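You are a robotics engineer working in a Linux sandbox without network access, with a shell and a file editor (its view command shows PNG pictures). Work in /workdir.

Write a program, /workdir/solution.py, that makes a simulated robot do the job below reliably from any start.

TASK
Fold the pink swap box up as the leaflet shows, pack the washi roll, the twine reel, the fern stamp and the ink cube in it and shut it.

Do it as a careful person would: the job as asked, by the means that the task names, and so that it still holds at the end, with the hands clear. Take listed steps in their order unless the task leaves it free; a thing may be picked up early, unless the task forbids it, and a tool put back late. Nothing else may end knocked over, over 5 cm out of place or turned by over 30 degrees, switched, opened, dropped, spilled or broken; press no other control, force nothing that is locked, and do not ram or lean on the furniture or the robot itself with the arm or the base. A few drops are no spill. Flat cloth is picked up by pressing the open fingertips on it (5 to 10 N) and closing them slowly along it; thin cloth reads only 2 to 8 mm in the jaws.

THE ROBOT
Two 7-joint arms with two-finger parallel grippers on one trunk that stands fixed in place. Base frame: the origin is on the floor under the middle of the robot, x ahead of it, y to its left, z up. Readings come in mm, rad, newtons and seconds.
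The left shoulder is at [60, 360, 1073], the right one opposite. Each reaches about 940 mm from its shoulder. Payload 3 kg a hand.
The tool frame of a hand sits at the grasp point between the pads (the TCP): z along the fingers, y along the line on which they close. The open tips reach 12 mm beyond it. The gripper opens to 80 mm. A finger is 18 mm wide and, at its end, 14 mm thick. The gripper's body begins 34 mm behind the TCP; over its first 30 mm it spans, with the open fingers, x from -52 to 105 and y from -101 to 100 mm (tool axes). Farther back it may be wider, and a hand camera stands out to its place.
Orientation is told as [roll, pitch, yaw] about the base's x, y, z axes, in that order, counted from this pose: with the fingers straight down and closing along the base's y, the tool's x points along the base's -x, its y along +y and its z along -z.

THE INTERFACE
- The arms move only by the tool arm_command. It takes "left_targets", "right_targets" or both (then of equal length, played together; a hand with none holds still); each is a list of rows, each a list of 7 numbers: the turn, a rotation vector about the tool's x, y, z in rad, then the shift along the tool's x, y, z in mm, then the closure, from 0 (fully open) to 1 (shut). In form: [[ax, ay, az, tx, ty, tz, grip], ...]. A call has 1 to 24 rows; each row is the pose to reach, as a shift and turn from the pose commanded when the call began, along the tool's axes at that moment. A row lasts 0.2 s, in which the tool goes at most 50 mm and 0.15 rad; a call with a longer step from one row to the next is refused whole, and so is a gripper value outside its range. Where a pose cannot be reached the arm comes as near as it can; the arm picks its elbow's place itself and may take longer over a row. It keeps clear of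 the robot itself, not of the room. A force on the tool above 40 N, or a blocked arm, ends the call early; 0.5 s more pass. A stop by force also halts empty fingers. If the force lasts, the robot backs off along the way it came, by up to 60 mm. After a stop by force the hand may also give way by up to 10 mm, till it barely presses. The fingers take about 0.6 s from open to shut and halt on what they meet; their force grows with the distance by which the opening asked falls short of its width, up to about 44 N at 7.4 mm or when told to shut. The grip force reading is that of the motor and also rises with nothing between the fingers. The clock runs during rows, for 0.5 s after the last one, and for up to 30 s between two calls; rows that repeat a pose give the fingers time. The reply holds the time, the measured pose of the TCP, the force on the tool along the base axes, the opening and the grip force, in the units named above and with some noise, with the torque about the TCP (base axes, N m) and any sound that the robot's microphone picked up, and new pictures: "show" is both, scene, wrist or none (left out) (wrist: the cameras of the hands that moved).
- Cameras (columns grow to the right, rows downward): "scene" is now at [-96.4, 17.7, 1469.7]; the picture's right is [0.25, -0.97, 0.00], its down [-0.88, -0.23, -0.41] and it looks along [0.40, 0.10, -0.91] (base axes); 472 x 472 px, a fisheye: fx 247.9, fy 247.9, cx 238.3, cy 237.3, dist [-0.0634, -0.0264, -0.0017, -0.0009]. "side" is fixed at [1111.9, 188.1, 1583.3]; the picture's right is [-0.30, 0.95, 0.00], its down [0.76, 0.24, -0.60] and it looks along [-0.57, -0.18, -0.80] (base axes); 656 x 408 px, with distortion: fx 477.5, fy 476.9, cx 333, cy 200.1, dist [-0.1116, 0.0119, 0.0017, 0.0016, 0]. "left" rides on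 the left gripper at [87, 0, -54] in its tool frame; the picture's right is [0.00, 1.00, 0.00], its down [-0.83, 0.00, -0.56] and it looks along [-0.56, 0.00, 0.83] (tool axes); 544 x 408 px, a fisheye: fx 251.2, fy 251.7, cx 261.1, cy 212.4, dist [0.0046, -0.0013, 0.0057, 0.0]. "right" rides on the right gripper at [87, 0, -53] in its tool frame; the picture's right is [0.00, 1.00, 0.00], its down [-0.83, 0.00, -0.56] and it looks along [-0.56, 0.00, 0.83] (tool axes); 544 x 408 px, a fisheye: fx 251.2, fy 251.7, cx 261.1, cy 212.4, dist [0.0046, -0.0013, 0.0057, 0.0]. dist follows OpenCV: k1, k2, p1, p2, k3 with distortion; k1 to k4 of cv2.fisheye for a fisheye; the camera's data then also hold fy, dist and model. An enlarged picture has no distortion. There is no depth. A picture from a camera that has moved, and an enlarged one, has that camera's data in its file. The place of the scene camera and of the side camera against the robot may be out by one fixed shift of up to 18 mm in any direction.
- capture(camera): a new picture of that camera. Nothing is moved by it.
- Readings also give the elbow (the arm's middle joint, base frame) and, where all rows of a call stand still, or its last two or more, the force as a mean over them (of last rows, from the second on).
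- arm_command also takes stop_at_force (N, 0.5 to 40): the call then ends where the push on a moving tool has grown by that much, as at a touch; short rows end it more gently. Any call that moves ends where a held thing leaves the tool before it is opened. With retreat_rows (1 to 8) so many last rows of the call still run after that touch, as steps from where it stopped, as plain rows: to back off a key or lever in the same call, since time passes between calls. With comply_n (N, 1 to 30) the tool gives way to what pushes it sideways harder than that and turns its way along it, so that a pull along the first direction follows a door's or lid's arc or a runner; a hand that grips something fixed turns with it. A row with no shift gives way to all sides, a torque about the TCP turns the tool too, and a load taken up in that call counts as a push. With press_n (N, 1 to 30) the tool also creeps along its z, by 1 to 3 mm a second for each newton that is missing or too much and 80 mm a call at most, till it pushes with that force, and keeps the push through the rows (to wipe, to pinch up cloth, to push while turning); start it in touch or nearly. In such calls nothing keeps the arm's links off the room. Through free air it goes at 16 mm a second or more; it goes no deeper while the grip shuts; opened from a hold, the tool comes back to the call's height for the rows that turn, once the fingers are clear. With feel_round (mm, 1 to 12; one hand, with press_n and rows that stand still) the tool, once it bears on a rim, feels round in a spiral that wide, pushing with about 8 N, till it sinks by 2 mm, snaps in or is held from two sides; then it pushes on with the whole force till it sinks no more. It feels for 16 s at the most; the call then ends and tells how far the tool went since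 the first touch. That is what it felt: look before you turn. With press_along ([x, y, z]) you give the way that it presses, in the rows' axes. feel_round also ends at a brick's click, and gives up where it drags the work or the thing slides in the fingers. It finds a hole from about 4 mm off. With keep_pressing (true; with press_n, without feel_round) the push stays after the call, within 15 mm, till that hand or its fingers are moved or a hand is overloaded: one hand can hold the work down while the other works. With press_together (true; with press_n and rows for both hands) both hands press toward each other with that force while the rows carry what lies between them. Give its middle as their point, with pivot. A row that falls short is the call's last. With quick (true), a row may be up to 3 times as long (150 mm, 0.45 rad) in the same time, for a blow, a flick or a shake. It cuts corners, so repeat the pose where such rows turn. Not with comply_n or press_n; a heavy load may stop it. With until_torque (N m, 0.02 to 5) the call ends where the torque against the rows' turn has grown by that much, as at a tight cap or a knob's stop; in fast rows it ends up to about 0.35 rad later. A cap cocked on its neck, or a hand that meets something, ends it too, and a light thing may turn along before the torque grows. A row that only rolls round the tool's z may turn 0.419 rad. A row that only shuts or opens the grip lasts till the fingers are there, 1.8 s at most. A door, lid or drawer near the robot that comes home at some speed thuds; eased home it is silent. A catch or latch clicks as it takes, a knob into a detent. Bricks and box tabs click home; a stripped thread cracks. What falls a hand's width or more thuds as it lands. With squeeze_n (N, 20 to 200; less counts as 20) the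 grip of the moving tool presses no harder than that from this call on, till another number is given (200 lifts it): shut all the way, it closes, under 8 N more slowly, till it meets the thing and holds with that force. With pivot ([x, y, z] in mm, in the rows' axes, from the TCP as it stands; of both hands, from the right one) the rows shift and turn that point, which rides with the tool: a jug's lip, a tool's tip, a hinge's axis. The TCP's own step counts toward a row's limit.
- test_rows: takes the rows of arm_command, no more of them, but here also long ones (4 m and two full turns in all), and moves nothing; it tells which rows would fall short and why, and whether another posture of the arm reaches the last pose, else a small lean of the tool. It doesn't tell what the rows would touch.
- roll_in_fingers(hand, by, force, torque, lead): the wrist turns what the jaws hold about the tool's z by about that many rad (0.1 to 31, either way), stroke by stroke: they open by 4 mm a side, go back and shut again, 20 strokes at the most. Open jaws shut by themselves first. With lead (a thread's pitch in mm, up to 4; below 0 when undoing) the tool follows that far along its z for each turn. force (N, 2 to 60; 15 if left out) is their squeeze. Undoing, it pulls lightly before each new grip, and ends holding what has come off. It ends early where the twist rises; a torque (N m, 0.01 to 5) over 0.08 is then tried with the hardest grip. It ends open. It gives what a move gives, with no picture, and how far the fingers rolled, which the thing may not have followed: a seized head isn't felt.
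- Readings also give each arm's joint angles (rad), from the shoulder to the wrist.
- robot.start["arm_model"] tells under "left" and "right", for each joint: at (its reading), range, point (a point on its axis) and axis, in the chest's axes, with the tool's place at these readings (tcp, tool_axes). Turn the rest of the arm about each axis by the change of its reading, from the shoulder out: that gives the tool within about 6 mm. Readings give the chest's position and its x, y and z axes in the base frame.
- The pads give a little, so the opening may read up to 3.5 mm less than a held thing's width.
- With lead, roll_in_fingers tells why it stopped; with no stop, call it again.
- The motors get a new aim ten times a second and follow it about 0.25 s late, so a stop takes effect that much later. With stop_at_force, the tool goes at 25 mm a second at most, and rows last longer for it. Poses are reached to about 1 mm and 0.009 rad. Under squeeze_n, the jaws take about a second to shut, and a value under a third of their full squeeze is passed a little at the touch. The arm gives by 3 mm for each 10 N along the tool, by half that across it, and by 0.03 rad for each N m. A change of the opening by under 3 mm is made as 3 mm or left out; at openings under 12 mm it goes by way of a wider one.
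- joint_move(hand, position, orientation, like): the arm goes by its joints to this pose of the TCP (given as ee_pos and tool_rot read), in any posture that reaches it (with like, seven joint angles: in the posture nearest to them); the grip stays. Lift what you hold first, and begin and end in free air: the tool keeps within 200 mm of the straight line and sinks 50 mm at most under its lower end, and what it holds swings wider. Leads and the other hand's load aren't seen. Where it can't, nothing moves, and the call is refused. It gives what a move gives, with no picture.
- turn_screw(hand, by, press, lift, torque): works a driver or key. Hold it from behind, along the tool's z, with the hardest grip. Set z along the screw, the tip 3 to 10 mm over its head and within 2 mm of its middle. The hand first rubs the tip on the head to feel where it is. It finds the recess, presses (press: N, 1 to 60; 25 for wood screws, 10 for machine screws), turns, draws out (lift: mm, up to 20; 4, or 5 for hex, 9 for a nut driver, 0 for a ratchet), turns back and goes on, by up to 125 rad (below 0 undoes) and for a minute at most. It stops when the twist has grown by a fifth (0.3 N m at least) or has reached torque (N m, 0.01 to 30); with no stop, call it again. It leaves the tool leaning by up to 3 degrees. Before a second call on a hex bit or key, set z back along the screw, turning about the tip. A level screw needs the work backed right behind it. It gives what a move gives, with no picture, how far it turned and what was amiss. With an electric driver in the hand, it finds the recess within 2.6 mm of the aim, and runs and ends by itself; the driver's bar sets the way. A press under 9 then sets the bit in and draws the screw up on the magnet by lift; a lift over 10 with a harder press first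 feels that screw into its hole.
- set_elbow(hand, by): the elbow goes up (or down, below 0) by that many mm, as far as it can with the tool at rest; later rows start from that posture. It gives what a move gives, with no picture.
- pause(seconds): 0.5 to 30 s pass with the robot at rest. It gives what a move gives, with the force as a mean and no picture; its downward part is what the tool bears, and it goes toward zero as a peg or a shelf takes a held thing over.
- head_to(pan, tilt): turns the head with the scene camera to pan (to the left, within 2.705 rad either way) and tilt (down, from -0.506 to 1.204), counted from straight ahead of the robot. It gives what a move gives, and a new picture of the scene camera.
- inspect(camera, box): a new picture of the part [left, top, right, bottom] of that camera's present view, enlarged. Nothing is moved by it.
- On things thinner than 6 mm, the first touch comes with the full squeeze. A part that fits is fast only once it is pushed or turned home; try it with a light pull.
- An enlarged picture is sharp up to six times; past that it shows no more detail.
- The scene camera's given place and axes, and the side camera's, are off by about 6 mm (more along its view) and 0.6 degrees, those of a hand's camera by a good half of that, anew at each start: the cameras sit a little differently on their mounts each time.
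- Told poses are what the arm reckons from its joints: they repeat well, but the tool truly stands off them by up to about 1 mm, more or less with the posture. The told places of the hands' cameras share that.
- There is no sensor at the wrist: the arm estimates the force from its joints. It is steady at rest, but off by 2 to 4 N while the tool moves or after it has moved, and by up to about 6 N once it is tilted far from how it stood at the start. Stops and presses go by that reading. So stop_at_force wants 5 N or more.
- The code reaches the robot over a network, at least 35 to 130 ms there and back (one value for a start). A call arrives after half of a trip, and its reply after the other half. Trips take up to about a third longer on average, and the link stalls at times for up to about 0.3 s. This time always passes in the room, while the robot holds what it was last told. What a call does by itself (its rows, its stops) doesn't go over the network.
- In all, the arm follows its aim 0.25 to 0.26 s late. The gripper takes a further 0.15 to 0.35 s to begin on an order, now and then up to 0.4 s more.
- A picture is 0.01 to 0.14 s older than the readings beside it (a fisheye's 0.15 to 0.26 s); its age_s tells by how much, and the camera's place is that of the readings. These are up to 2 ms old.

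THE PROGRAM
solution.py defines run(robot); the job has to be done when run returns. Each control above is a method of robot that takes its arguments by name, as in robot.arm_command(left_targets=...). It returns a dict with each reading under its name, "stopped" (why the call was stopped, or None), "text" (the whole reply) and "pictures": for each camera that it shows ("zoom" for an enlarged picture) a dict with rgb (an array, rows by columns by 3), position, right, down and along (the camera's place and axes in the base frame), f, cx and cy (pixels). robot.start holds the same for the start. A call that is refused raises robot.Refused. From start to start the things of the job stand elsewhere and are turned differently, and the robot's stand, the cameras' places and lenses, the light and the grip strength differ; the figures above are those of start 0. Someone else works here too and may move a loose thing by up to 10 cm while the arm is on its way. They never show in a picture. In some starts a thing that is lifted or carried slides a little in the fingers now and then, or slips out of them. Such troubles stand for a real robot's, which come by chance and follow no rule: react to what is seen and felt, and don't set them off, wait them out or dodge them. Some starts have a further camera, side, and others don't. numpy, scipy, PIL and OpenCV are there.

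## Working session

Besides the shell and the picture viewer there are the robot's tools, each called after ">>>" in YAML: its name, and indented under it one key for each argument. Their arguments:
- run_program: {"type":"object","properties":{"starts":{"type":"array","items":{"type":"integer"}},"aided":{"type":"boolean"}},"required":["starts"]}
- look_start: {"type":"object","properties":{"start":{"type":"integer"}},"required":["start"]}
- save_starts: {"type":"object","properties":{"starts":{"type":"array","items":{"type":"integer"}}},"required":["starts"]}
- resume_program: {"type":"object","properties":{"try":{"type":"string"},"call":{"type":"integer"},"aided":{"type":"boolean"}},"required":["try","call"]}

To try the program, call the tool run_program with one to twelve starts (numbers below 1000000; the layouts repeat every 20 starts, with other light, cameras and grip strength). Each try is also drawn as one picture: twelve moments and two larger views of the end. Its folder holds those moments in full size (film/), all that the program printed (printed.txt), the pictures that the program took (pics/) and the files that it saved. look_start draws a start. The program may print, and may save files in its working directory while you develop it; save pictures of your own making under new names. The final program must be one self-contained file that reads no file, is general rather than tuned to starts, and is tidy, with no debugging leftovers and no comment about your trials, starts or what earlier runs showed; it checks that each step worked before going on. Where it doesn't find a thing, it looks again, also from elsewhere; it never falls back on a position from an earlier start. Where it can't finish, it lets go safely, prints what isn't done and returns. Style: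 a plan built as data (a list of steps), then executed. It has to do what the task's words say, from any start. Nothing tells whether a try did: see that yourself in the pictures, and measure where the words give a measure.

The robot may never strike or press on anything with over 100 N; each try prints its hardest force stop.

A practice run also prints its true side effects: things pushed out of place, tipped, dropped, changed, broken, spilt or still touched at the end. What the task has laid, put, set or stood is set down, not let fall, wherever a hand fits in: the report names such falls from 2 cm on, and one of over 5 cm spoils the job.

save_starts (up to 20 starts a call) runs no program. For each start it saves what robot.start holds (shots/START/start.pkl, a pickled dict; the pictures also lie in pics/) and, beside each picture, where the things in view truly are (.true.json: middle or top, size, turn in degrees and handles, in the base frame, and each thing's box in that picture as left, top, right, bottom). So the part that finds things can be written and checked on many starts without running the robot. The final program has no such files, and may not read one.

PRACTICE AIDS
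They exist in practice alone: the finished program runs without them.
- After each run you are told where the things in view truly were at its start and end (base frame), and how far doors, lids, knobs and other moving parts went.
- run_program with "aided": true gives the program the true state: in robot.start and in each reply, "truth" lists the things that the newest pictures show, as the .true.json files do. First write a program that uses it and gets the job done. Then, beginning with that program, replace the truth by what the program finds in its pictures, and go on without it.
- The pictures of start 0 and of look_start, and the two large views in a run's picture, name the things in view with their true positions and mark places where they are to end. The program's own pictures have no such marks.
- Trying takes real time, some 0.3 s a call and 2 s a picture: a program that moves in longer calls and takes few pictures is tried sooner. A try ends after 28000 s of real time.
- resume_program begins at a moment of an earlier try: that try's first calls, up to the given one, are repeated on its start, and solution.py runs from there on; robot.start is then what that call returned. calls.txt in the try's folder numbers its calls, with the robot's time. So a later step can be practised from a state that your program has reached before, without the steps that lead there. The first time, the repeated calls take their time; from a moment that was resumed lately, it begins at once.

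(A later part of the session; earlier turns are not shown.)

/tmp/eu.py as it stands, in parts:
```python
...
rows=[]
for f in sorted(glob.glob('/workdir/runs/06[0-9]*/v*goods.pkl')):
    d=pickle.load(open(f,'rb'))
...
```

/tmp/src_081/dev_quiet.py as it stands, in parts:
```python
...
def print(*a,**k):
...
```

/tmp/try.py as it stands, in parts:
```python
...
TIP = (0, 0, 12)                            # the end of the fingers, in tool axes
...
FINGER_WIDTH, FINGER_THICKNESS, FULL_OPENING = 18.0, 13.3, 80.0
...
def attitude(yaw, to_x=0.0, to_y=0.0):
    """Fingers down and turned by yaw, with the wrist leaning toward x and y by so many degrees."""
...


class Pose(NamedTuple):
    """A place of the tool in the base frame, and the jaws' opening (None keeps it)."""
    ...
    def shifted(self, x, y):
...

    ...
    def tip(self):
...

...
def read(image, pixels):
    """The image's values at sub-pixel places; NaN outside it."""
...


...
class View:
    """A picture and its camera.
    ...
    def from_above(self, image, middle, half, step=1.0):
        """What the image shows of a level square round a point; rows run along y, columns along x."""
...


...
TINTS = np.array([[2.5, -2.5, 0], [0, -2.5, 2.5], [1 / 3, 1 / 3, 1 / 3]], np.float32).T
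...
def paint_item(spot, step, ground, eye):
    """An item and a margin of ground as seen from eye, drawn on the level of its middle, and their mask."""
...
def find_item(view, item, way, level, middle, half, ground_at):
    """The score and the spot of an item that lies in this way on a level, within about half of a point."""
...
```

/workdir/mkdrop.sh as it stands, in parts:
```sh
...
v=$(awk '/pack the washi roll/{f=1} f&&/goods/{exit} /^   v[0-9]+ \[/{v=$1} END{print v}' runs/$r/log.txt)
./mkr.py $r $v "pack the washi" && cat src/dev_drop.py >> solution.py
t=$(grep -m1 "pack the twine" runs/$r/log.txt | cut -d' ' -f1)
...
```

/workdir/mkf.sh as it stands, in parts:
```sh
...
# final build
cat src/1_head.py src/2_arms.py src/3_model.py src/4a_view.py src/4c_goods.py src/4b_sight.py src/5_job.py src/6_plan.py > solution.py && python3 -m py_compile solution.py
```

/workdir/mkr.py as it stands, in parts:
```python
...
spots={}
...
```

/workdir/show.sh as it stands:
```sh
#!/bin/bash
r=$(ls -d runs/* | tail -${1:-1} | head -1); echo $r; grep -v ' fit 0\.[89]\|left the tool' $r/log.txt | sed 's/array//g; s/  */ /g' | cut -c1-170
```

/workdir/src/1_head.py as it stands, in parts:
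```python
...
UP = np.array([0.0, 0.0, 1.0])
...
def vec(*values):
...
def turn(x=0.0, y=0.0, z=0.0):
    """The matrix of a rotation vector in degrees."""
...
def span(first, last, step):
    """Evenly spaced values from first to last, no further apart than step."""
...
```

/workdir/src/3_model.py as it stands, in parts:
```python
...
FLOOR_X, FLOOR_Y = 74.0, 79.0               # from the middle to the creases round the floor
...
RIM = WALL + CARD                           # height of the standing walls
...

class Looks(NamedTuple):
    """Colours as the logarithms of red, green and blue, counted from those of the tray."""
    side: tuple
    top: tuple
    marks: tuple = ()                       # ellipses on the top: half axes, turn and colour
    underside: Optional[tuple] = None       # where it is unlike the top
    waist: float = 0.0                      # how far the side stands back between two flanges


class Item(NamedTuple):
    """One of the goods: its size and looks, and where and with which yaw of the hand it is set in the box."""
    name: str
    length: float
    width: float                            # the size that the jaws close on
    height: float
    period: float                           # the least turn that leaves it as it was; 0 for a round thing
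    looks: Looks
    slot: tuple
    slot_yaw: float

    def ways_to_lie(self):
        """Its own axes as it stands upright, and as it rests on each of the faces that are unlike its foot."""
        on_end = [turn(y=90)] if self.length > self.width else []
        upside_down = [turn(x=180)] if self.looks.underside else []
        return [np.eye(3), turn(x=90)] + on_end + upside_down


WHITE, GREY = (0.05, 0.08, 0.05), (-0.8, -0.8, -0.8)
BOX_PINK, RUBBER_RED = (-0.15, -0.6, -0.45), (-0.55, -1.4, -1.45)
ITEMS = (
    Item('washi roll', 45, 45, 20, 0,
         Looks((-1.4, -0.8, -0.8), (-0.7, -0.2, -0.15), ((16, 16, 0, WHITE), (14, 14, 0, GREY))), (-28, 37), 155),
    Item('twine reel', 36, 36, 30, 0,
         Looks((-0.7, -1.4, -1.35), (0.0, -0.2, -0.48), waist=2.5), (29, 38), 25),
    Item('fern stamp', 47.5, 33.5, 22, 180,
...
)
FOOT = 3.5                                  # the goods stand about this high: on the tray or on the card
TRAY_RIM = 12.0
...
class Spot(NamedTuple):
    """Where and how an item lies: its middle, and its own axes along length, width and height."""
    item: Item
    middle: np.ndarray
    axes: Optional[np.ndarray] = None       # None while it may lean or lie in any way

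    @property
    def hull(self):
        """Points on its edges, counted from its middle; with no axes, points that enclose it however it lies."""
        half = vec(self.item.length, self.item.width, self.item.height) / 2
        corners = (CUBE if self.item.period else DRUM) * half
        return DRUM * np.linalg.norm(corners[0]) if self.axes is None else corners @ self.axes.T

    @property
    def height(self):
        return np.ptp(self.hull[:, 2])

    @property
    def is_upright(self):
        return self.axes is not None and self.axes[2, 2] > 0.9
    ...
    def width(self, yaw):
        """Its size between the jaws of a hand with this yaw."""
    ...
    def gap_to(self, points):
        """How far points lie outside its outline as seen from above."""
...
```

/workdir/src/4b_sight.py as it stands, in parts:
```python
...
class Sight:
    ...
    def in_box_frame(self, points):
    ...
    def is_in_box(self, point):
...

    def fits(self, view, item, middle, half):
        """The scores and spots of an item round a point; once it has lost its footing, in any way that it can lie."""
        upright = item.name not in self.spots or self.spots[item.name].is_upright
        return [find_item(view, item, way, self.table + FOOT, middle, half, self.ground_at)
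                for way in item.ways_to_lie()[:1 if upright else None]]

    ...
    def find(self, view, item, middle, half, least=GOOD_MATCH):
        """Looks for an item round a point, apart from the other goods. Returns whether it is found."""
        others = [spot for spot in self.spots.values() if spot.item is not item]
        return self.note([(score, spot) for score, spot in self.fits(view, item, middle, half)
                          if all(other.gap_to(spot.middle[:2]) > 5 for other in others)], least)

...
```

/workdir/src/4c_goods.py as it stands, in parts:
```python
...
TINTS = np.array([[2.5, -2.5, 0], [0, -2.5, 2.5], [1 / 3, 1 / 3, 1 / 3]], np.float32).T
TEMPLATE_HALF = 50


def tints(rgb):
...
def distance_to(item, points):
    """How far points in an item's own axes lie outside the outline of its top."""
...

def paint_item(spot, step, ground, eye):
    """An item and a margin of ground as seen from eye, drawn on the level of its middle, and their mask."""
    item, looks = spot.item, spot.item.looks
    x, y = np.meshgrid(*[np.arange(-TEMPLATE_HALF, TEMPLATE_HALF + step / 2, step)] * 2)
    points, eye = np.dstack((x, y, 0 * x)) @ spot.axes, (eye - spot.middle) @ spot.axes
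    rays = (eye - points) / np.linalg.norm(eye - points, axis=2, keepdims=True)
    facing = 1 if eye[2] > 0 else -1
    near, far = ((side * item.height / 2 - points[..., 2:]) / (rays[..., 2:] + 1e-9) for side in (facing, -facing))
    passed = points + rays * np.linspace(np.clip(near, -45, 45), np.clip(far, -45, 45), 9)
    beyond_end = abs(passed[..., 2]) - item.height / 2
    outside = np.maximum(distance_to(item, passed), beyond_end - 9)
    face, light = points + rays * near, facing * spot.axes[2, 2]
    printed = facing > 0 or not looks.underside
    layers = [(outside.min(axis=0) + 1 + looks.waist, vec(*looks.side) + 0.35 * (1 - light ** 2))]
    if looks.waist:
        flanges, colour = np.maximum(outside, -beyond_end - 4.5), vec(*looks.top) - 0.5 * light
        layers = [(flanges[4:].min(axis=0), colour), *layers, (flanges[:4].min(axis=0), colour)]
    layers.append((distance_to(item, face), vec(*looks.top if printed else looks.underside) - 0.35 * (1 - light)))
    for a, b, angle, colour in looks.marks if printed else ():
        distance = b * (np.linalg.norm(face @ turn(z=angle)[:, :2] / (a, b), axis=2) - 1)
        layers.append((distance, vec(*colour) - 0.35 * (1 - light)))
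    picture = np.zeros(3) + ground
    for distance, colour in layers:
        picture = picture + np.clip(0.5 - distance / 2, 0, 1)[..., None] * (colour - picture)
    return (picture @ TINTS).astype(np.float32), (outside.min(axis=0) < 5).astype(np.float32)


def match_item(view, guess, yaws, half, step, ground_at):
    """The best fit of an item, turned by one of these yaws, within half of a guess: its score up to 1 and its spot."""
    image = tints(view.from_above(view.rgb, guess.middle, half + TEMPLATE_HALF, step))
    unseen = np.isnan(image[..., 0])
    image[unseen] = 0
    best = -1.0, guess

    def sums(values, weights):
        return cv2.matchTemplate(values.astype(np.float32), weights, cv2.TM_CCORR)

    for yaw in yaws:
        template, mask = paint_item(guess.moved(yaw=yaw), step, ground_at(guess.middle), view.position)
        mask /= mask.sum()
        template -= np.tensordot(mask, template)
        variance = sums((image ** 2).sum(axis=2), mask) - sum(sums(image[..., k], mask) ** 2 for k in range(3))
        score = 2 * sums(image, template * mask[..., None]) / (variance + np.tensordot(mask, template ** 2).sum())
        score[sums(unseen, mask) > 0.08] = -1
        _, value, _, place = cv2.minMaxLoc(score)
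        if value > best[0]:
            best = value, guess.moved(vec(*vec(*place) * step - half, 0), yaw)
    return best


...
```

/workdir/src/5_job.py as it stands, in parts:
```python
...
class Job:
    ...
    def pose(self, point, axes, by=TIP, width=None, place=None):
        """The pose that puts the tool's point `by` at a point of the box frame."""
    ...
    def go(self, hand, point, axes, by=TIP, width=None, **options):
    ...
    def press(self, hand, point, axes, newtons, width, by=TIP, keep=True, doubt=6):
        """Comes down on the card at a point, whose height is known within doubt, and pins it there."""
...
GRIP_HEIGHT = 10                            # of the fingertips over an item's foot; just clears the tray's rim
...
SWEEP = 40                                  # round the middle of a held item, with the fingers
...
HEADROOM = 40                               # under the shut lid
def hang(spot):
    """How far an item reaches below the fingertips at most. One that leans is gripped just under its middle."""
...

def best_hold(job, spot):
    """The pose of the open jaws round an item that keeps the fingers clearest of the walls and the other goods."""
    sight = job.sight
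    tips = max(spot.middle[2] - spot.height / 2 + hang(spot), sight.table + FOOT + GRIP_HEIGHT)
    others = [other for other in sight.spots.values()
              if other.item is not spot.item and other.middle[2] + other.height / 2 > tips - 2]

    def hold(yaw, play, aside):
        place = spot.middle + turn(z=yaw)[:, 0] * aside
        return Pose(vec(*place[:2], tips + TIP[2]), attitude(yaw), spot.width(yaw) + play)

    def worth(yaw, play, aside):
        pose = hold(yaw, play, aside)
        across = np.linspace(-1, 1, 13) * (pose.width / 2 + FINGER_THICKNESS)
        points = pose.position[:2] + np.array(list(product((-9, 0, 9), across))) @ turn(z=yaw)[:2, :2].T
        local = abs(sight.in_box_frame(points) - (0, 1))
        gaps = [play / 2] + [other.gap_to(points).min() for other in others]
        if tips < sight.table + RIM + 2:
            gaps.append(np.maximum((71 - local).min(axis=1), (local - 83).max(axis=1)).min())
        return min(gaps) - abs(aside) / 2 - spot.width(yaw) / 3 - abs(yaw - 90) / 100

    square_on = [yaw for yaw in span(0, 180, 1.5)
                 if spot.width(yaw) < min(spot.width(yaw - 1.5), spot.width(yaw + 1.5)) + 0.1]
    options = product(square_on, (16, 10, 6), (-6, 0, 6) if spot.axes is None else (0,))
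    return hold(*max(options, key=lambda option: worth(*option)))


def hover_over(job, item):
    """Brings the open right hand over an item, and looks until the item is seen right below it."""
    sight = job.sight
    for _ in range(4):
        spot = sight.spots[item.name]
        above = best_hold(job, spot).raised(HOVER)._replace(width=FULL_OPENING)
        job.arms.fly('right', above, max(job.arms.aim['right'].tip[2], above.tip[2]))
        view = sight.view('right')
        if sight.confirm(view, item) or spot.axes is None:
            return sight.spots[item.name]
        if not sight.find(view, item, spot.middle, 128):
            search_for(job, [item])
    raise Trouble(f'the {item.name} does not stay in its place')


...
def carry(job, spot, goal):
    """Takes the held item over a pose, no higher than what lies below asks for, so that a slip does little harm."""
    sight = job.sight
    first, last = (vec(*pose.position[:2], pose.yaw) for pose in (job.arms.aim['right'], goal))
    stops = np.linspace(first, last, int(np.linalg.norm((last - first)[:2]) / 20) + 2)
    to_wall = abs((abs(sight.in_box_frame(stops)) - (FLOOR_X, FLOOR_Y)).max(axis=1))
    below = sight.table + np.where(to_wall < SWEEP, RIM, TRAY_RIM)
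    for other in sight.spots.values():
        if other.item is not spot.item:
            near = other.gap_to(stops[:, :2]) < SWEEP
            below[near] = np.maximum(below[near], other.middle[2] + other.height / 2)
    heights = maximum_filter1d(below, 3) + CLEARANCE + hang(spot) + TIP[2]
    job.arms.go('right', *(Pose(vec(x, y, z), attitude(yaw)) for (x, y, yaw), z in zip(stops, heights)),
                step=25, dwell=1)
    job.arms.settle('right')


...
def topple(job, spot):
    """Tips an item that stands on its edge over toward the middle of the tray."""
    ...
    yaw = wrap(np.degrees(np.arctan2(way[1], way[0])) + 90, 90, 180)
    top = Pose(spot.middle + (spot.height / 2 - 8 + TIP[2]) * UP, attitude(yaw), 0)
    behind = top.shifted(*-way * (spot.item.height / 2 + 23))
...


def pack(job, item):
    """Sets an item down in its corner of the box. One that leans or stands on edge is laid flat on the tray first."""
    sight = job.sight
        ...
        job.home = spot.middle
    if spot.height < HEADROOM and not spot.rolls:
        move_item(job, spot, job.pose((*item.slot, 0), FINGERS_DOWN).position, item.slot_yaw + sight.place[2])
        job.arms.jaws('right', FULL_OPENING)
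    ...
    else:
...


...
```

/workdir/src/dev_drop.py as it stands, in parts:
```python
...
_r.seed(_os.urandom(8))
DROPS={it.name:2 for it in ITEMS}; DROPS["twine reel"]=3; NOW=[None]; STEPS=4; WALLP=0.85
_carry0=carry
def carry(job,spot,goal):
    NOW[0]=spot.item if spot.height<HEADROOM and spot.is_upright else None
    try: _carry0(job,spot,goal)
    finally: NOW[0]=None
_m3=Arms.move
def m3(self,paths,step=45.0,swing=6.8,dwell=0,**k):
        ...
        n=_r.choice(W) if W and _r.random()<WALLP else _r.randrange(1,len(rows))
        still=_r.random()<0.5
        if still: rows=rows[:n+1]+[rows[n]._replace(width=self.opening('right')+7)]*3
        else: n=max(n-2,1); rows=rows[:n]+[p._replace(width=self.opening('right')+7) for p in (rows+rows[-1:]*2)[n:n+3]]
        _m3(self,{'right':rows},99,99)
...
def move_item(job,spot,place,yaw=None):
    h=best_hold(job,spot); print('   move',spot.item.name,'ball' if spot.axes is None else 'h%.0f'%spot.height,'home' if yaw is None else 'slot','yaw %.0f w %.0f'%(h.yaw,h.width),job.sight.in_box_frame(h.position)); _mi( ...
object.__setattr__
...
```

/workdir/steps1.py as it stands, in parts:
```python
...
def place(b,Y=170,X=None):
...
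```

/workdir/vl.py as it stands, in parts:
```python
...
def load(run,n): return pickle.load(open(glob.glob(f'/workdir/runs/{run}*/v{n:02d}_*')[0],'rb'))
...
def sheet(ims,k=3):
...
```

```bash
cd /workdir; ./show.sh
```

```text
runs/084_start136
803 pack the washi roll
803 slide the box into place
 v3 goods washi 0 0.88 [ 1. 2. -0.9] tilt 0
 move washi roll h20 slot yaw 90 w 61 [ 87.5 -154.8]
 DROP washi roll still at [ 10. -27.]
 v5 trace washi 0.78 (([ 0. , -0.2, 3.2]), 'at', ([ 10.8, -27.4]), 13, 'tilt', 0) 0.6s
 v6 goods washi 0 0.83 [ 1. -0.2 0.1] 0.53 [ -6. -10.2 12.6] tilt 0
 move washi roll h20 slot yaw 90 w 61 [ 11.8 -27.6]
 v7 goods washi 0 0.84 [0.2 1.1 0.1] tilt 0
873 pack the twine reel
 v9 goods twine 0 0.93 [ 1.5 2. -0.9] tilt 0
 move twine reel h30 slot yaw 90 w 52 [ 90.5 -235.4]
 DROP twine reel moving at [ 58. -90.]
 v11 trace twine 0.75 (([-1.9, 1.2, -0. ]), 'at', ([ 67.5, -132.2]), 23, 'tilt', 15) 0.6s
 v12 goods twine 0 0.65 [ 1.6 3.7 -4.9] 0.30 [-1.4 42.2 -1.9] tilt 15
 move twine reel h30 slot yaw 90 w 52 [ 69.1 -128.5]
 DROP twine reel moving at [ 60. -92.]
 v14 trace twine 0.82 (([-4.3, 3.6, -1.7]), 'at', ([ 66.9, -104.3]), 24, 'tilt', 31) 0.6s
 v15 goods twine 0 0.56 [ 1.2 8.1 -5.9] 0.68 [ 1.2 -14.4 -2.9] tilt 31
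 move twine reel ball home yaw 90 w 63 [ 62.7 -100.7]
 v17 trace twine 0.48 (([ 3.7, 2.6, -1.9]), 'at', ([ 87.3, -250.2]), 19, 'tilt', 0) 0.5s
 v18 goods twine 0 0.93 [ 1.2 1.6 -0.9] 0.51 [ 3.7 -20.4 2.1] tilt 0
 move twine reel h30 slot yaw 90 w 52 [ 88.5 -248.6]
 DROP twine reel still at [ 45. -38.]
 v20 trace twine 0.71 (([ 3.4, -2.3, 2. ]), 'at', ([ 44.7, -39.6]), 18, 'tilt', 0) 0.6s
 v21 goods twine 0 0.70 [0.9 0.7 0.1] 0.47 [-2.6 21.7 3.1] tilt 0
 move twine reel h30 slot yaw 146 w 42 [ 45.7 -38.9]
Trouble in "pack the twine reel": the fingers met something beside the twine reel
 v23 trace twine 0.73 (([ 2.5, -0.4, 3.5]), 'at', ([ 44.5, -39.7]), 18, 'tilt', 0) 0.5s
 v24 goods twine 0 0.73 [1. 1.1 0.1] 0.47 [-2. 22.6 3.1] tilt 0
 move twine reel h30 slot yaw 144 w 42 [ 45.5 -38.6]
Trouble in "pack the twine reel": the fingers met something beside the twine reel
 v26 trace twine 0.75 (([ 1.5, -4. , 4.1]), 'at', ([ 44.5, -39. ]), 18, 'tilt', 0) 0.6s
 v27 goods twine 0 0.73 [0.5 0.5 0.1] 0.48 [-2. 21.5 3.1] tilt 0
 move twine reel h30 slot yaw 142 w 42 [ 45. -38.5]
Trouble in "pack the twine reel": the fingers met something beside the twine reel
1012 slide the box into place
 v30 trace twine 0.72 (([ 2.9, -1.8, 2.1]), 'at', ([ 45.2, -37.8]), 18, 'tilt', 0) 0.5s
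 v31 goods twine 0 0.75 [0.9 0.7 0.1] 0.46 [-3.6 21.2 3.1] tilt 0
 move twine reel h30 slot yaw 148 w 42 [ 46.1 -37.2]
Trouble in "pack the twine reel": the fingers met something beside the twine reel
 v33 trace twine 0.74 (([ 3.9, -2.8, 2.3]), 'at', ([ 45.1, -38.2]), 18, 'tilt', 0) 0.5s
 v34 goods twine 0 0.74 [0.9 1.2 0.1] 0.47 [-2.6 22.2 3.1] tilt 0
 move twine reel h30 slot yaw 32 w 42 [ 46. -36.9]
Trouble in "pack the twine reel": the fingers met something beside the twine reel
 v36 trace twine 0.71 (([ 3.9, -0.8, 3.8]), 'at', ([ 41.7, -32.4]), 18, 'tilt', 0) 0.6s
 v37 goods twine 0 0.75 [0.4 0.2 0.1] 0.47 [-20.1 5.7 3.1] tilt 0
 move twine reel h30 slot yaw 147 w 42 [ 42.1 -32.3]
 v38 goods twine 0 0.75 [0.7 1.1 0.1] tilt 0
1102 pack the fern stamp
 v40 goods fern 0 0.86 [ 1.5 2. -0.9] tilt 0
 move fern stamp h22 slot yaw 96 w 50 [ 3.2 -141.3]
 DROP fern stamp still at [ 20. -65.]
 v42 trace fern 0.69 (([ 3.6, -1.5, 3.7]), 'at', ([ 34.6, -19.3]), 14, 'tilt', 180) 0.6s
 v43 goods fern 0 0.25 [-37.4 39.5 0.1] 0.38 [-6.4 7. 5.9] 0.41 [-5.4 21.5 12.9] 0.78 [2.1 1. 0.1] tilt 180
 move fern stamp h22 slot yaw 6 w 44 [ 36.7 -18.3]
 v44 goods fern 0 0.13 [ 43.4 -12.1 0.1] 0.38 [17.4 8.4 5.9] 0.43 [ 8.4 -1.1 12.9] 0.77 [0.9 0.4 0.1] tilt 180
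1161 pack the ink cube
 v46 goods ink c 0 0.84 [ 1. 0.5 -0.4] tilt 0
 move ink cube h21 slot yaw 87 w 49 [ 8. -221.7]
 DROP ink cube still at [-21. -68.]
 v48 trace ink c 0.56 (([ 2.4, -2.2, -0.2]), 'at', ([-31.3, -55.8]), 20, 'tilt', 90) 0.5s
 v49 goods ink c 0 0.15 [ 1.9 27.8 -6.4] 0.30 [ 0.4 10.3 -0.4] 0.34 [ 0.4 15.3 -6.4] tilt 90
 move ink cube ball home yaw 88 w 57 [-28.8 -57.9]
 v51 trace ink c 0.51 (([-8.5, 5.5, -3.6]), 'at', ([ -5.1, -117.7]), 18, 'tilt', 166) 0.5s
 v52 goods ink c 0 0.15 [-0. 5. -4.4] 0.20 [-39.5 38.5 1.6] 0.36 [-0.5 -2. -4.4] tilt 166
 move ink cube ball home yaw 90 w 67 [ -13.9 -112.6]
 v54 trace ink c 0.45 (([-0.3, 2. , 3.6]), 'at', ([ 19.5, -223.3]), 14, 'tilt', 180) 0.5s
 v55 goods ink c 0 0.36 [ 0.7 -0.5 -0.4] 0.59 [ 0.7 -4. 5.6] 0.60 [ 0.7 -0.5 -0.4] tilt 180
 move ink cube ball home yaw 90 w 67 [ 19.1 -221.3]
 v57 trace ink c 0.45 (([0. , 1.8, 3.3]), 'at', ([ 20.4, -221.3]), 14, 'tilt', 180) 0.5s
 v58 goods ink c 0 0.35 [ 1. -0.7 -0.4] 0.59 [ 0.5 -4.2 5.6] 0.61 [ 0.5 -1.2 -0.4] tilt 180
 move ink cube ball home yaw 90 w 67 [ 20.3 -219.5]
 v60 trace ink c 0.46 (([0.1, 1.2, 3.5]), 'at', ([ 20.3, -219.4]), 14, 'tilt', 180) 0.6s
 v61 goods ink c 0 0.35 [ 1.1 -0.8 -0.4] 0.59 [ 1.1 -4.8 5.6] 0.61 [ 0.6 -1.3 -0.4] tilt 180
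 move ink cube ball home yaw 90 w 67 [ 20.3 -218.3]
 v63 trace ink c 0.46 (([-0.4, 1.3, 3.2]), 'at', ([ 20.4, -220.5]), 14, 'tilt', 180) 0.6s
 v64 goods ink c 0 0.36 [ 0.6 -1.2 -0.4] 0.59 [ 0.1 -4.7 5.6] 0.61 [ 0.1 -1.2 -0.4] tilt 180
 move ink cube ball home yaw 90 w 67 [ 19.9 -219.2]
 v66 trace ink c 0.46 (([0.3, 0.9, 3.3]), 'at', ([ 19.5, -219.4]), 14, 'tilt', 180) 0.5s
 v67 goods ink c 0 0.36 [ 1.3 -1.1 -0.4] 0.59 [ 0.8 -4.6 5.6] 0.61 [ 0.8 -1.1 -0.4] tilt 180
 move ink cube ball home yaw 90 w 67 [ 19.7 -218.5]
 v69 trace ink c 0.46 (([0. , 0.9, 3.4]), 'at', ([ 20.4, -219.1]), 14, 'tilt', 180) 0.6s
 v70 goods ink c 0 0.15 [-59. -85.6 -0.4] 0.53 [-9. -9.6 5.6] 0.17 [-18.5 -10.6 -0.4] tilt 180
 move ink cube ball home yaw 90 w 67 [ 20.4 -218.1]
Trouble in "pack the ink cube": the ink cube is not in the jaws
 v72 trace ink c 0.66 (([-2.5, 2.7, 3.1]), 'at', ([ 61.5, -168.1]), 14, 'tilt', 180) 0.6s
 v73 goods ink c 0 0.35 [ 1.5 -0.8 -0.4] 0.59 [ 1. -4.3 5.6] 0.61 [ 1. -1.3 -0.4] tilt 180
 move ink cube ball home yaw 90 w 67 [ 58.9 -165.5]
 v75 trace ink c 0.46 (([-0.3, 1.4, 3.3]), 'at', ([ 20.6, -220.6]), 14, 'tilt', 180) 0.6s
 v76 goods ink c 0 0.35 [ 0.7 -0.6 -0.4] 0.59 [ 0.2 -4.1 5.6] 0.61 [ 0.7 -1.1 -0.4] tilt 180
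 move ink cube ball home yaw 90 w 67 [ 20.2 -219.3]
 v78 trace ink c 0.45 (([0.3, 1.2, 3.3]), 'at', ([ 19.4, -220.6]), 14, 'tilt', 180) 0.5s
 v79 goods ink c 0 0.35 [ 1.3 -1.3 -0.4] 0.59 [ 0.8 -4.8 5.6] 0.61 [ 0.8 -1.3 -0.4] tilt 180
 move ink cube ball home yaw 90 w 67 [ 19.7 -219.4]
 v81 trace ink c 0.46 None 0.6s
 v82 goods ink c 0 0.35 0.59 0.61 unseen
 move ink cube ball home yaw 90 w 67 [ 20.4 -218.3]
 v84 trace ink c 0.44 None 0.6s
 v85 goods ink c 0 0.34 0.59 0.61 unseen
 move ink cube ball home yaw 90 w 67 [ 21.3 -218.2]
Not done pack the ink cube
```

```bash
cd /workdir; cat > /tmp/er.py <<'EOF'
exec(open('/workdir/vl.py').read())
I={i.name:i for i in ITEMS}
def ground(place):
    return lambda p: BOX_PINK if np.all(abs((p[:2]-place[:2])@turn(z=place[2])[:2,:2])<(FLOOR_X,FLOOR_Y)) else (0,0,0)
ims=[];ts=[]
for a in sys.argv[1:]:
    r,n=a.split('/'); d=load(r,int(n)); v=View(*d['views'][-1]); it=I[d['item']]; c=vec(*d['truth'][it.name]['centre'])
    F=[find_item(v,it,w,d['table']+FOOT,c,0,ground(d['place'])) for w in it.ways_to_lie()]
    print(n,[(round(s,2),x.middle-c) for s,x in F]); sp=max(F,key=lambda f:f[0]-0.03*np.linalg.norm(f[1].middle-c))[1]
    im=v.from_above(v.rgb,sp.middle,50,0.5); ims.append(np.nan_to_num(im).astype(np.uint8)[::-1])
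    L=np.log(im+20); g=np.nanmedian(np.r_[L[30:170,30:40].reshape(-1,3),L[30:170,160:170].reshape(-1,3)],axis=0); np.set_printoptions(precision=2); print('   ',[np.median(L[y-4:y+4,95:105].reshape(-1,3),axis=0)-g for y in (60,80,100,120,140)])
    t,m=paint_item(sp,0.5,ground(d['place'])(c),v.position); ts.append((np.clip(np.exp(t@np.linalg.inv(TINTS))*220-20,0,255)*m[...,None]).astype(np.uint8)[::-1])
sheet(ims+ts,len(ims))
EOF
python3 /tmp/er.py 084/46 084/49 084/52 084/55 084/73 084/43
```

```text
46 [(0.84, array([ 1. ,  0.5, -0.4])), (0.58, array([ 1. , -4.5,  5.6])), (0.43, array([  1. , -12.5,  -0.4]))]
    [array([-1.02, -1.03, -1.03], dtype=float32), array([-0.89, -1.16, -1.37], dtype=float32), array([0.09, 0.09, 0.01], dtype=float32), array([ 0.03,  0.01, -0.07], dtype=float32), array([0.11, 0.11, 0.04], dtype=float32)]
49 [(0.15, array([ 2. , 28. , -6.4])), (0.29, array([ 7. ,  4.5, -0.4])), (0.34, array([ 0.5, 15.5, -6.4]))]
    [array([0.04, 0.08, 0.08], dtype=float32), array([0.05, 0.11, 0.11], dtype=float32), array([0.1 , 0.16, 0.19], dtype=float32), array([-0.74, -0.52, -0.61], dtype=float32), array([-0.29, -0.18, -0.45], dtype=float32)]
52 [(0.15, array([ 0.5,  4.5, -4.4])), (0.22, array([-4.5, 27. ,  1.6])), (0.38, array([ 0.5, -2.5, -4.4]))]
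    [array([0.13, 0.14, 0.11], dtype=float32), array([-0.56, -0.61, -0.64], dtype=float32), array([-1.  , -0.97, -0.87], dtype=float32), array([-0.96, -0.93, -0.82], dtype=float32), array([-0.93, -0.88, -0.78], dtype=float32)]
55 [(0.36, array([ 1. , -0.5, -0.4])), (0.59, array([ 0.5, -4. ,  5.6])), (0.61, array([ 0.5, -1. , -0.4]))]
    [array([-0.64, -0.65, -0.66], dtype=float32), array([-1.26, -1.33, -1.34], dtype=float32), array([-1.18, -1.16, -1.05], dtype=float32), array([-1.15, -1.12, -1.02], dtype=float32), array([-1.16, -1.14, -1.04], dtype=float32)]
73 [(0.35, array([ 1.5, -1. , -0.4])), (0.59, array([ 1. , -4.5,  5.6])), (0.61, array([ 1. , -1.5, -0.4]))]
    [array([-0.6 , -0.63, -0.64], dtype=float32), array([-1.21, -1.28, -1.3 ], dtype=float32), array([-1.26, -1.24, -1.14], dtype=float32), array([-1.22, -1.2 , -1.09], dtype=float32), array([-1.22, -1.22, -1.12], dtype=float32)]
43 [(0.25, array([-41. ,  41. ,   0.1])), (0.38, array([-6.5 ,  7.  ,  5.85])), (0.41, array([-5.  , 21.  , 12.85])), (0.78, array([2. , 1. , 0.1]))]
    [array([-0.81, -0.72, -0.76], dtype=float32), array([-0.2 , -0.62, -0.7 ], dtype=float32), array([-0.19, -0.61, -0.7 ], dtype=float32), array([-0.21, -0.63, -0.7 ], dtype=float32), array([-0.24, -0.64, -0.71], dtype=float32)]
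```

View /workdir/my/a.png

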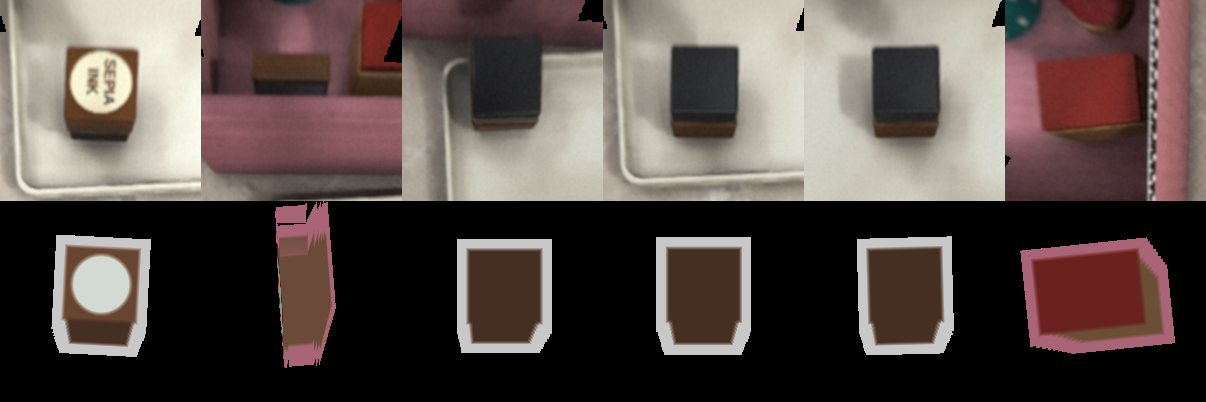

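```bash
cd /workdir; python3 - <<'EOF'
def rep(a,b):
    global s
    assert s.count(a)==1,(a,s.count(a)); s=s.replace(a,b)
p='src/3_model.py'; s=open(p).read()
i=s.index('class Looks(NamedTuple):'); j=s.index('class Item(NamedTuple):')
s=s[:i]+'''class Looks(NamedTuple):
    """Colours as the logarithms of red, green and blue, counted from those of the tray."""
    bands: tuple                            # of the side: lower and upper height, how far it stands back, and colour
    top: tuple
    marks: tuple = ()                       # ellipses on the top: half axes, turn and colour
    underside: Optional[tuple] = None       # where it is unlike the top


'''+s[j:]
i=s.index('WHITE, GREY = '); j=s.index('FOOT = 3.5')
s=s[:i]+'''WHITE, GREY, WOOD, BOX_PINK = (0.05, 0.08, 0.05), (-0.8, -0.8, -0.8), (-0.55, -0.8, -1.1), (-0.15, -0.6, -0.45)
ITEMS = (
    Item('washi roll', 45, 45, 20, 0, slot=(-28, 37), slot_yaw=155, looks=Looks(
        bands=((0, 20, 0, (-1.4, -0.8, -0.8)),),
        top=(-0.7, -0.2, -0.15), marks=((16, 16, 0, WHITE), (14, 14, 0, GREY)))),
    Item('twine reel', 36, 36, 30, 0, slot=(29, 38), slot_yaw=25, looks=Looks(
        bands=((0, 3, 0, WOOD), (3, 27, 2.5, (-0.7, -1.4, -1.35)), (27, 30, 0, WOOD)),
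        top=(0.0, -0.2, -0.48))),
    Item('fern stamp', 47.5, 33.5, 22, 180, slot=(29, -23), slot_yaw=180, looks=Looks(
        bands=((0, 3, 1, (-0.9, -1.6, -1.65)), (3, 22, 0, WOOD)),
        top=(0.16, 0.05, -0.18), marks=((22, 6.5, 31, (-0.4, -0.5, -0.7)),), underside=(-0.55, -1.4, -1.45))),
    Item('ink cube', 33, 33, 21, 90, slot=(-30, -23), slot_yaw=180, looks=Looks(
        bands=((0, 10, 0.5, (-1.45, -1.45, -1.4)), (10, 21, 0, (-0.9, -1.2, -1.4))),
        top=(-0.58, -0.9, -1.15), marks=((13.5, 13.5, 0, WHITE),), underside=(-1.2, -1.2, -1.1))),
)
'''+s[j:]
open(p,'w').write(s)

p='src/4c_goods.py'; s=open(p).read()
i=s.index('def paint_item('); j=s.index('def match_item(')
s=s[:i]+'''def paint_item(spot, step, ground, eye):
    """An item and a margin of ground as seen from eye, drawn on the level of its middle, and their mask."""
    item, looks = spot.item, spot.item.looks
    x, y = np.meshgrid(*[np.arange(-TEMPLATE_HALF, TEMPLATE_HALF + step / 2, step)] * 2)
    points, eye = np.dstack((x, y, 0 * x)) @ spot.axes, (eye - spot.middle) @ spot.axes
    rays = (eye - points) / np.linalg.norm(eye - points, axis=2, keepdims=True)

    def crossing(height):
        """How far along each line of sight it crosses this height over the item's foot."""
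        return np.clip((height - item.height / 2 - points[..., 2:]) / (rays[..., 2:] + 1e-9), -45, 45)

    def miss(low, high):
        """How far each line of sight passes outside the slice between two heights."""
        return distance_to(item, points + rays * np.linspace(crossing(low), crossing(high), 9)).min(axis=0)

    facing = 1 if eye[2] > 0 else -1
    face, light = points + rays * crossing(item.height * (facing > 0)), facing * spot.axes[2, 2]
    printed, shade = facing > 0 or not looks.underside, SIDE_SHADE * (1 - light)
    layers = [(miss(low, high) + 1 + back, vec(*colour) + SIDE_SHADE * (1 - light ** 2))
              for low, high, back, colour in looks.bands[::facing]]
    layers.append((distance_to(item, face), vec(*looks.top if printed else looks.underside) - shade))
    layers += [(b * (np.linalg.norm(face @ turn(z=angle)[:, :2] / (a, b), axis=2) - 1), vec(*colour) - shade)
               for a, b, angle, colour in looks.marks if printed]
    picture = np.zeros(3) + ground
    for distance, colour in layers:
        picture = picture + np.clip(0.5 - distance / 2, 0, 1)[..., None] * (colour - picture)
    mask = cv2.distanceTransform((miss(0, item.height) > 0).astype(np.uint8), cv2.DIST_L2, 5) < 5.5 / step
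    return (picture @ TINTS).astype(np.float32), mask.astype(np.float32)


'''+s[j:]
rep("TEMPLATE_HALF = 50\n","TEMPLATE_HALF = 50\nSIDE_SHADE = 0.35                           # an upright face is this much darker than a level one\n")
open(p,'w').write(s)
EOF
python3 /tmp/er.py 084/46 084/49 084/55 084/43 083/24 083/25 | grep -v float32; sed -i "s#runs/06\[0-9\]\*/#runs/068*/#" /tmp/eu.py; time python3 /tmp/eu.py
```

```text
46 [(0.88, array([ 1. ,  0.5, -0.4])), (0.38, array([ 0.5, -5. ,  5.6])), (0.26, array([ -0.5, -13. ,  -0.4]))]
49 [(0.19, array([ 1.5, 34. , -6.4])), (0.28, array([ 1. , 12. , -0.4])), (0.21, array([ 0.5, 15. , -6.4]))]
55 [(0.41, array([ 2. , 28.5, -0.4])), (0.59, array([ 0.5, -3.5,  5.6])), (0.88, array([ 0.5,  0.5, -0.4]))]
43 [(0.27, array([-41. ,  40.5,   0.1])), (0.39, array([-6.  ,  7.  ,  5.85])), (0.39, array([ 0.  ,  0.5 , 12.85])), (0.78, array([2. , 1. , 0.1]))]
24 [(0.51, array([-6. , 21. ,  0.7])), (0.87, array([-1.5, -2.5,  3.7]))]
25 [(0.18, array([25. , -0.5, -2.3])), (0.6, array([-2. ,  2.5,  0.7]))]
washi roll far 9 score min [0.88 0.88] med [0.91 0.91] err max [2.99 2.99 0.   0.  ] mean [1.55 1.5  0.   0.  ]
washi roll tray 8 score min [0.81 0.82] med [0.9  0.89] err max [3.38 3.38 0.   0.  ] mean [1.64 1.64 0.   0.  ]
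washi roll box 8 score min [0.83 0.83] med [0.85 0.84] err max [2.03 2.03 0.   0.  ] mean [1.26 1.24 0.   0.  ]
twine reel far 7 score min [0.94 0.87] med [0.95 0.88] err max [2.99 3.35 0.   0.  ] mean [1.49 1.8  0.   0.  ]
twine reel tray 8 score min [0.93 0.85] med [0.94 0.86] err max [2.83 2.99 0.   0.  ] mean [1.74 1.72 0.   0.  ]
twine reel box 8 score min [0.74 0.7 ] med [0.75 0.71] err max [2.98 2.98 0.   0.  ] mean [1.74 1.91 0.   0.  ]
fern stamp far 9 score min [0.76 0.77] med [0.85 0.85] err max [2.75 2.3  1.5  1.5 ] mean [1.65 1.64 0.94 0.94]
fern stamp tray 8 score min [0.79 0.78] med [0.84 0.83] err max [2.69 2.69 1.5  1.5 ] mean [1.41 1.53 0.69 0.69]
fern stamp box 8 score min [0.68 0.68] med [0.73 0.73] err max [2.57 2.57 1.5  1.  ] mean [1.44 1.5  0.31 0.12]
ink cube far 8 score min [0.84 0.82] med [0.85 0.84] err max [2.35 2.64 1.   1.  ] mean [1.52 1.46 0.44 0.62]
ink cube tray 9 score min [0.88 0.82] med [0.89 0.84] err max [3.35 3.35 1.5  1.  ] mean [1.67 1.6  0.67 0.44]
ink cube box 8 score min [0.68 0.66] med [0.71 0.69] err max [3.47 3.26 2.5  1.5 ] mean [1.53 1.45 0.88 0.31]
real	2m4.642s
user	1m58.995s
sys	0m5.463s
```

View /workdir/my/a.png

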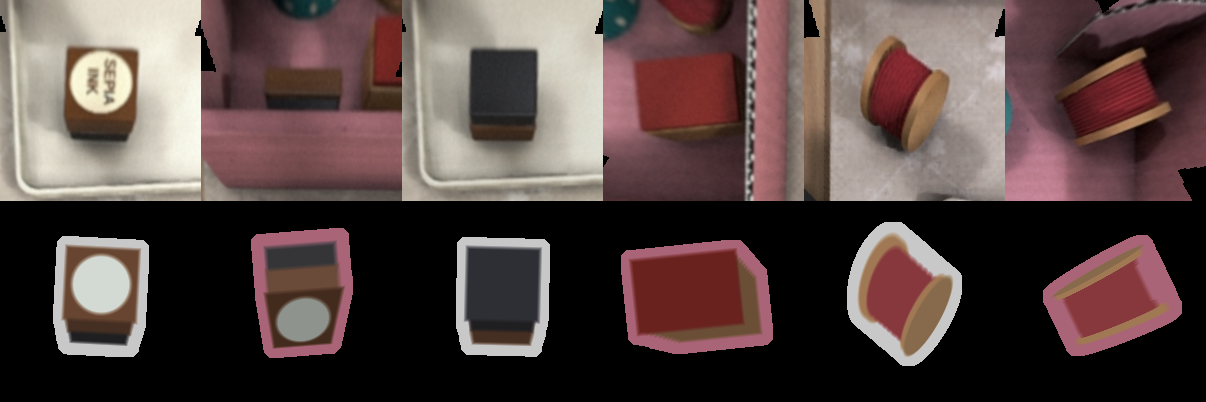

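```bash
cd /workdir; python3 - <<'EOF'
def rep(a,b):
    global s
    assert s.count(a)==1,(a,s.count(a)); s=s.replace(a,b)
p='src/5_job.py'; s=open(p).read()
i=s.index('def best_hold('); j=s.index('def hover_over(')
s=s[:i]+'''def room_for(job, item, pose):
    """How far the open jaws at a pose round an item stay from the walls and from the other goods."""
    across = np.linspace(-1, 1, 13) * (pose.width / 2 + FINGER_THICKNESS)
    points = pose.position + np.array(list(product((-9, 0, 9), across))) @ pose.axes[:, :2].T
    gaps = [other.gap_to(points[:, :2]).min() for other in job.sight.others(item) if other.top > pose.tip[2] - 2]
    if job.sight.table + RIM > pose.tip[2] - 2:
        local = abs(job.sight.in_box_frame(points) - (0, 1))
        gaps.append(np.maximum((71 - local).min(axis=1), (local - 83).max(axis=1)).min())
    return min(gaps, default=np.inf)


def best_hold(job, spot):
    """The pose of the open jaws, square on an item's faces, that leaves the fingers most room."""
    tips = max(spot.top - spot.height + hang(spot), job.sight.table + FOOT + GRIP_HEIGHT)

    def hold(yaw, play, aside):
        x, y, _ = spot.middle + turn(z=yaw)[:, 0] * aside
        return Pose(vec(x, y, tips + TIP[2]), attitude(yaw), spot.width(yaw) + play)

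    def worth(yaw, play, aside):
        room = min(room_for(job, spot.item, hold(yaw, play, aside)), play / 2)
        return room - abs(aside) / 2 - spot.width(yaw) / 3 - abs(yaw - 90) / 100

    square_on = [yaw for yaw in span(0, 180, 1.5)
                 if spot.width(yaw) < min(spot.width(yaw - 1.5), spot.width(yaw + 1.5)) + 0.1]
    options = product(square_on, (16, 10, 6), (-6, 0, 6) if spot.axes is None else (0,))
    return hold(*max(options, key=lambda option: worth(*option)))


'''+s[j:]
rep('''    for other in sight.spots.values():
        if other.item is not spot.item:
            near = other.gap_to(stops[:, :2]) < SWEEP
            below[near] = np.maximum(below[near], other.middle[2] + other.height / 2)
''','''    for other in sight.others(spot.item):
        near = other.gap_to(stops[:, :2]) < SWEEP
        below[near] = np.maximum(below[near], other.top)
''')
rep("top = Pose(spot.middle + (spot.height / 2 - 8 + TIP[2]) * UP, attitude(yaw), 0)","top = Pose(vec(*spot.middle[:2], spot.top - 8 + TIP[2]), attitude(yaw), 0)")
rep('''def pack(job, item):''','''def draw_inward(job, spot):
    """Draws an item away from the walls under the shut fingertips."""
    local = job.sight.in_box_frame(spot.middle)
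    axes = attitude(90 if abs(local[1]) > abs(local[0]) else 0)
    job.press('right', (*local, spot.middle[2] - job.sight.table + 15), axes, 8, 0, keep=False, doubt=15)
    inward = job.sight.place[:2] - spot.middle[:2]
    job.arms.go('right', job.arms.aim['right'].shifted(*inward * 0.35), step=4, dwell=2)


def pack(job, item):''')
rep("    if spot.height < HEADROOM and not spot.rolls:\n","    if job.attempt % 2 and sight.is_in_box(spot.middle) and room_for(job, item, best_hold(job, spot)) < 3:\n        draw_inward(job, spot)\n    elif spot.height < HEADROOM and not spot.rolls:\n")
open(p,'w').write(s)
p='src/3_model.py'; s=open(p).read()
rep('''    @property
    def is_upright(self):''','''    @property
    def top(self):
        return self.middle[2] + self.height / 2

    @property
    def is_upright(self):''')
open(p,'w').write(s)
p='src/4b_sight.py'; s=open(p).read()
rep('''        others = [spot for spot in self.spots.values() if spot.item is not item]
''','')
rep("for other in others)], least)","for other in self.others(item))], least)")
rep('''    def fits(self, view''','''    def others(self, item):
        return [spot for spot in self.spots.values() if spot.item is not item]

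    def fits(self, view''')
open(p,'w').write(s)
p='src/dev_drop.py'; s=open(p).read()
rep("    try: _carry0(job,spot,goal)\n","    if NOW[0] and DROPS[spot.item.name]>0 and CORNER and not job.sight.is_in_box(spot.middle):\n        goal=job.pose((_r.choice((-1,1))*_r.uniform(42,52),-_r.uniform(42,52),13),goal.axes); CUR.append(1)\n    try: _carry0(job,spot,goal)\n")
rep("        still=_r.random()<0.5\n","        still=_r.random()<0.5\n        if CORNER: n=len(rows)-1; still=True\n")
rep("WALLP=0.85","WALLP=0.85; CORNER=True")
s+='''_di=draw_inward
def draw_inward(job,spot): print('   draw inward, room %.1f'%room_for(job,spot.item,best_hold(job,spot))); _di(job,spot)
'''
s=s.replace("'yaw %.0f w %.0f'%(h.yaw,h.width)","'yaw %.0f w %.0f room %.0f'%(h.yaw,h.width,min(room_for(job,spot.item,h),99))")
s=s.replace('DROPS={it.name:2 for it in ITEMS}; DROPS["twine reel"]=3;','DROPS={it.name:1 for it in ITEMS};')
open(p,'w').write(s)
EOF
sed -i "s/grep -v ' fit 0\\\\.\[89\]\\\\|left the tool'/grep -v 'left the tool\$'/; s/sed 's\/array\/\/g;/sed 's\/^ *v[0-9]* \\\\(\\\\[[^]]*\\\\]\\\\).*fit.*\/ box \\\\1\/; s\/array\/\/g;/" show.sh; cat show.sh; ./mkdrop.sh 068_start136
```

```text
#!/bin/bash
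r=$(ls -d runs/* | tail -${1:-1} | head -1); echo $r; grep -v 'left the tool$' $r/log.txt | sed 's/^ *v[0-9]* \(\[[^]]*\]\).*fit.*/ box \1/; s/array//g; s/  */ /g' | cut -c1-170
v22
461 801.1; 464 809.0; 474 822.9
801 pack the washi roll
```

>>> resume_program:
  try: "068_start136"
  call: 461
  aided: true

```text
start 136: the program ran to its end; ended at 1281 s after 316 calls; force stops 0; side effects: swap washi was dropped, not set down; washi roll was let fall 5 cm into its place; picture: runs/085_start136/film.png
truly, at the start (base frame, mm): pink swap box middle [589.0, 172.0, 761.0], turned 13.0 degrees; washi roll middle [621.0, -97.0, 774.0], turned -87.0 degrees; pink swap box inside top [588.0, 174.0, 763.0], turned 13.0 degrees; twine reel middle [625.0, -177.0, 779.0], turned -87.0 degrees; fern stamp middle [541.0, -100.0, 775.0], turned -83.0 degrees; ink cube middle [545.0, -180.0, 774.0], turned -92.0 degrees; pink swap box left back ear middle [473.0, 248.0, 761.0], turned to 0.0 degrees (shut 90.0, open 0.0); cream goods tray middle [583.0, -138.0, 766.0], turned -87.0 degrees; pink swap box back wall middle [565.0, 270.0, 761.0], turned to -0.0 degrees (shut 90.0, open 0.0); pink swap box left side middle [495.0, 150.0, 761.0], turned to 0.0 degrees (shut 90.0, open 0.0); pink swap box left lid wing middle [459.0, 346.0, 761.0], turned to 0.0 degrees (shut 90.0, open 0.0); pink swap box lid middle [543.0, 363.0, 761.0], turned to 0.0 degrees (shut 90.0, open 0.0); pink swap box right back ear middle [658.0, 292.0, 761.0], turned to 0.0 degrees (shut 90.0, open 0.0); pink swap box right side middle [682.0, 195.0, 761.0], turned to 0.0 degrees (shut 90.0, open 0.0); journal cover middle [832.0, -235.0, 799.0], turned to -0.0 degrees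 (shut 0.0, open 192.0); pink swap box left front ear middle [519.0, 50.0, 761.0], turned to -0.0 degrees (shut 90.0, open 0.0)
truly, at the end (base frame, mm): pink swap box middle [513.0, 77.0, 761.0], turned 0.0 degrees; washi roll middle [562.0, 33.0, 773.0], turned -15.0 degrees; pink swap box inside top [513.0, 79.0, 763.0], turned 0.0 degrees; twine reel middle [624.0, -177.0, 779.0], turned -87.0 degrees; fern stamp middle [541.0, -100.0, 775.0], turned -83.0 degrees; ink cube middle [545.0, -180.0, 774.0], turned -92.0 degrees; pink swap box lid flap middle [513.0, 332.0, 831.0], turned to 96.3 degrees (shut 90.0, open 0.0); pink swap box lid middle [513.0, 269.0, 792.0], turned to 7.7 degrees (shut 90.0, open 0.0); pink swap box right lid wing middle [592.0, 267.0, 806.0], turned to 53.6 degrees (shut 90.0, open 0.0); pink swap box left lid wing middle [435.0, 268.0, 806.0], turned to 58.0 degrees (shut 90.0, open 0.0); pink swap box wall top middle [512.0, 1.0, 805.0], turned to 85.0 degrees (shut 90.0, open 0.0); cream goods tray middle [583.0, -138.0, 766.0], turned -87.0 degrees; pink swap box front wall middle [512.0, -2.0, 783.0], turned to 89.3 degrees (shut 90.0, open 0.0); pink swap box inner wall middle [512.0, 5.0, 784.0], turned to 94.0 degrees (shut 90.0, open 0.0); pink swap box back wall middle [513.0, 177.0, 765.0], turned to 10.3 degrees (shut 90.0, open 0.0); pink swap box right back ear middle [562.0, 153.0, 782.0], turned to 89.0 degrees (shut 90.0, open 0.0)
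truly, parts that move: pink swap box left back ear turns from 90 (shut) to 0 (open) degrees: 0 at the start, 0 to 89.1 on the way, 88.9 at the end; pink swap box back wall turns from 90 (shut) to 0 (open) degrees: -0 at the start, -0 to 10.4 on the way, 10.3 at the end; pink swap box left side turns from 90 (shut) to 0 (open) degrees: 0 at the start, 0 to 89.4 on the way, 89.4 at the end; pink swap box left lid wing turns from 90 (shut) to 0 (open) degrees: 0 at the start, 0 to 58.1 on the way, 58 at the end; pink swap box lid turns from 90 (shut) to 0 (open) degrees: 0 at the start, 0 to 7.7 on the way, 7.7 at the end; pink swap box right back ear turns from 90 (shut) to 0 (open) degrees: 0 at the start, 0 to 89.2 on the way, 89 at the end; pink swap box right side turns from 90 (shut) to 0 (open) degrees: 0 at the start, 0 to 91.3 on the way, 91.2 at the end; journal cover turns from 0 (shut) to 192 (open) degrees: -0 at the start, -0 to -0 on the way, -0 at the end
Trouble in "pack the washi roll": left the tool
Trouble in "pack the washi roll": the fingers met something beside the washi roll
Trouble in "pack the washi roll": the fingers met something beside the washi roll
Trouble in "pack the washi roll": the fingers met something beside the washi roll
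Trouble in "pack the washi roll": the fingers met something beside the washi roll
Trouble in "pack the washi roll": the box seems to have been moved
Trouble in "pack the washi roll": the washi roll met something on its way down
Not done pack the washi roll
```

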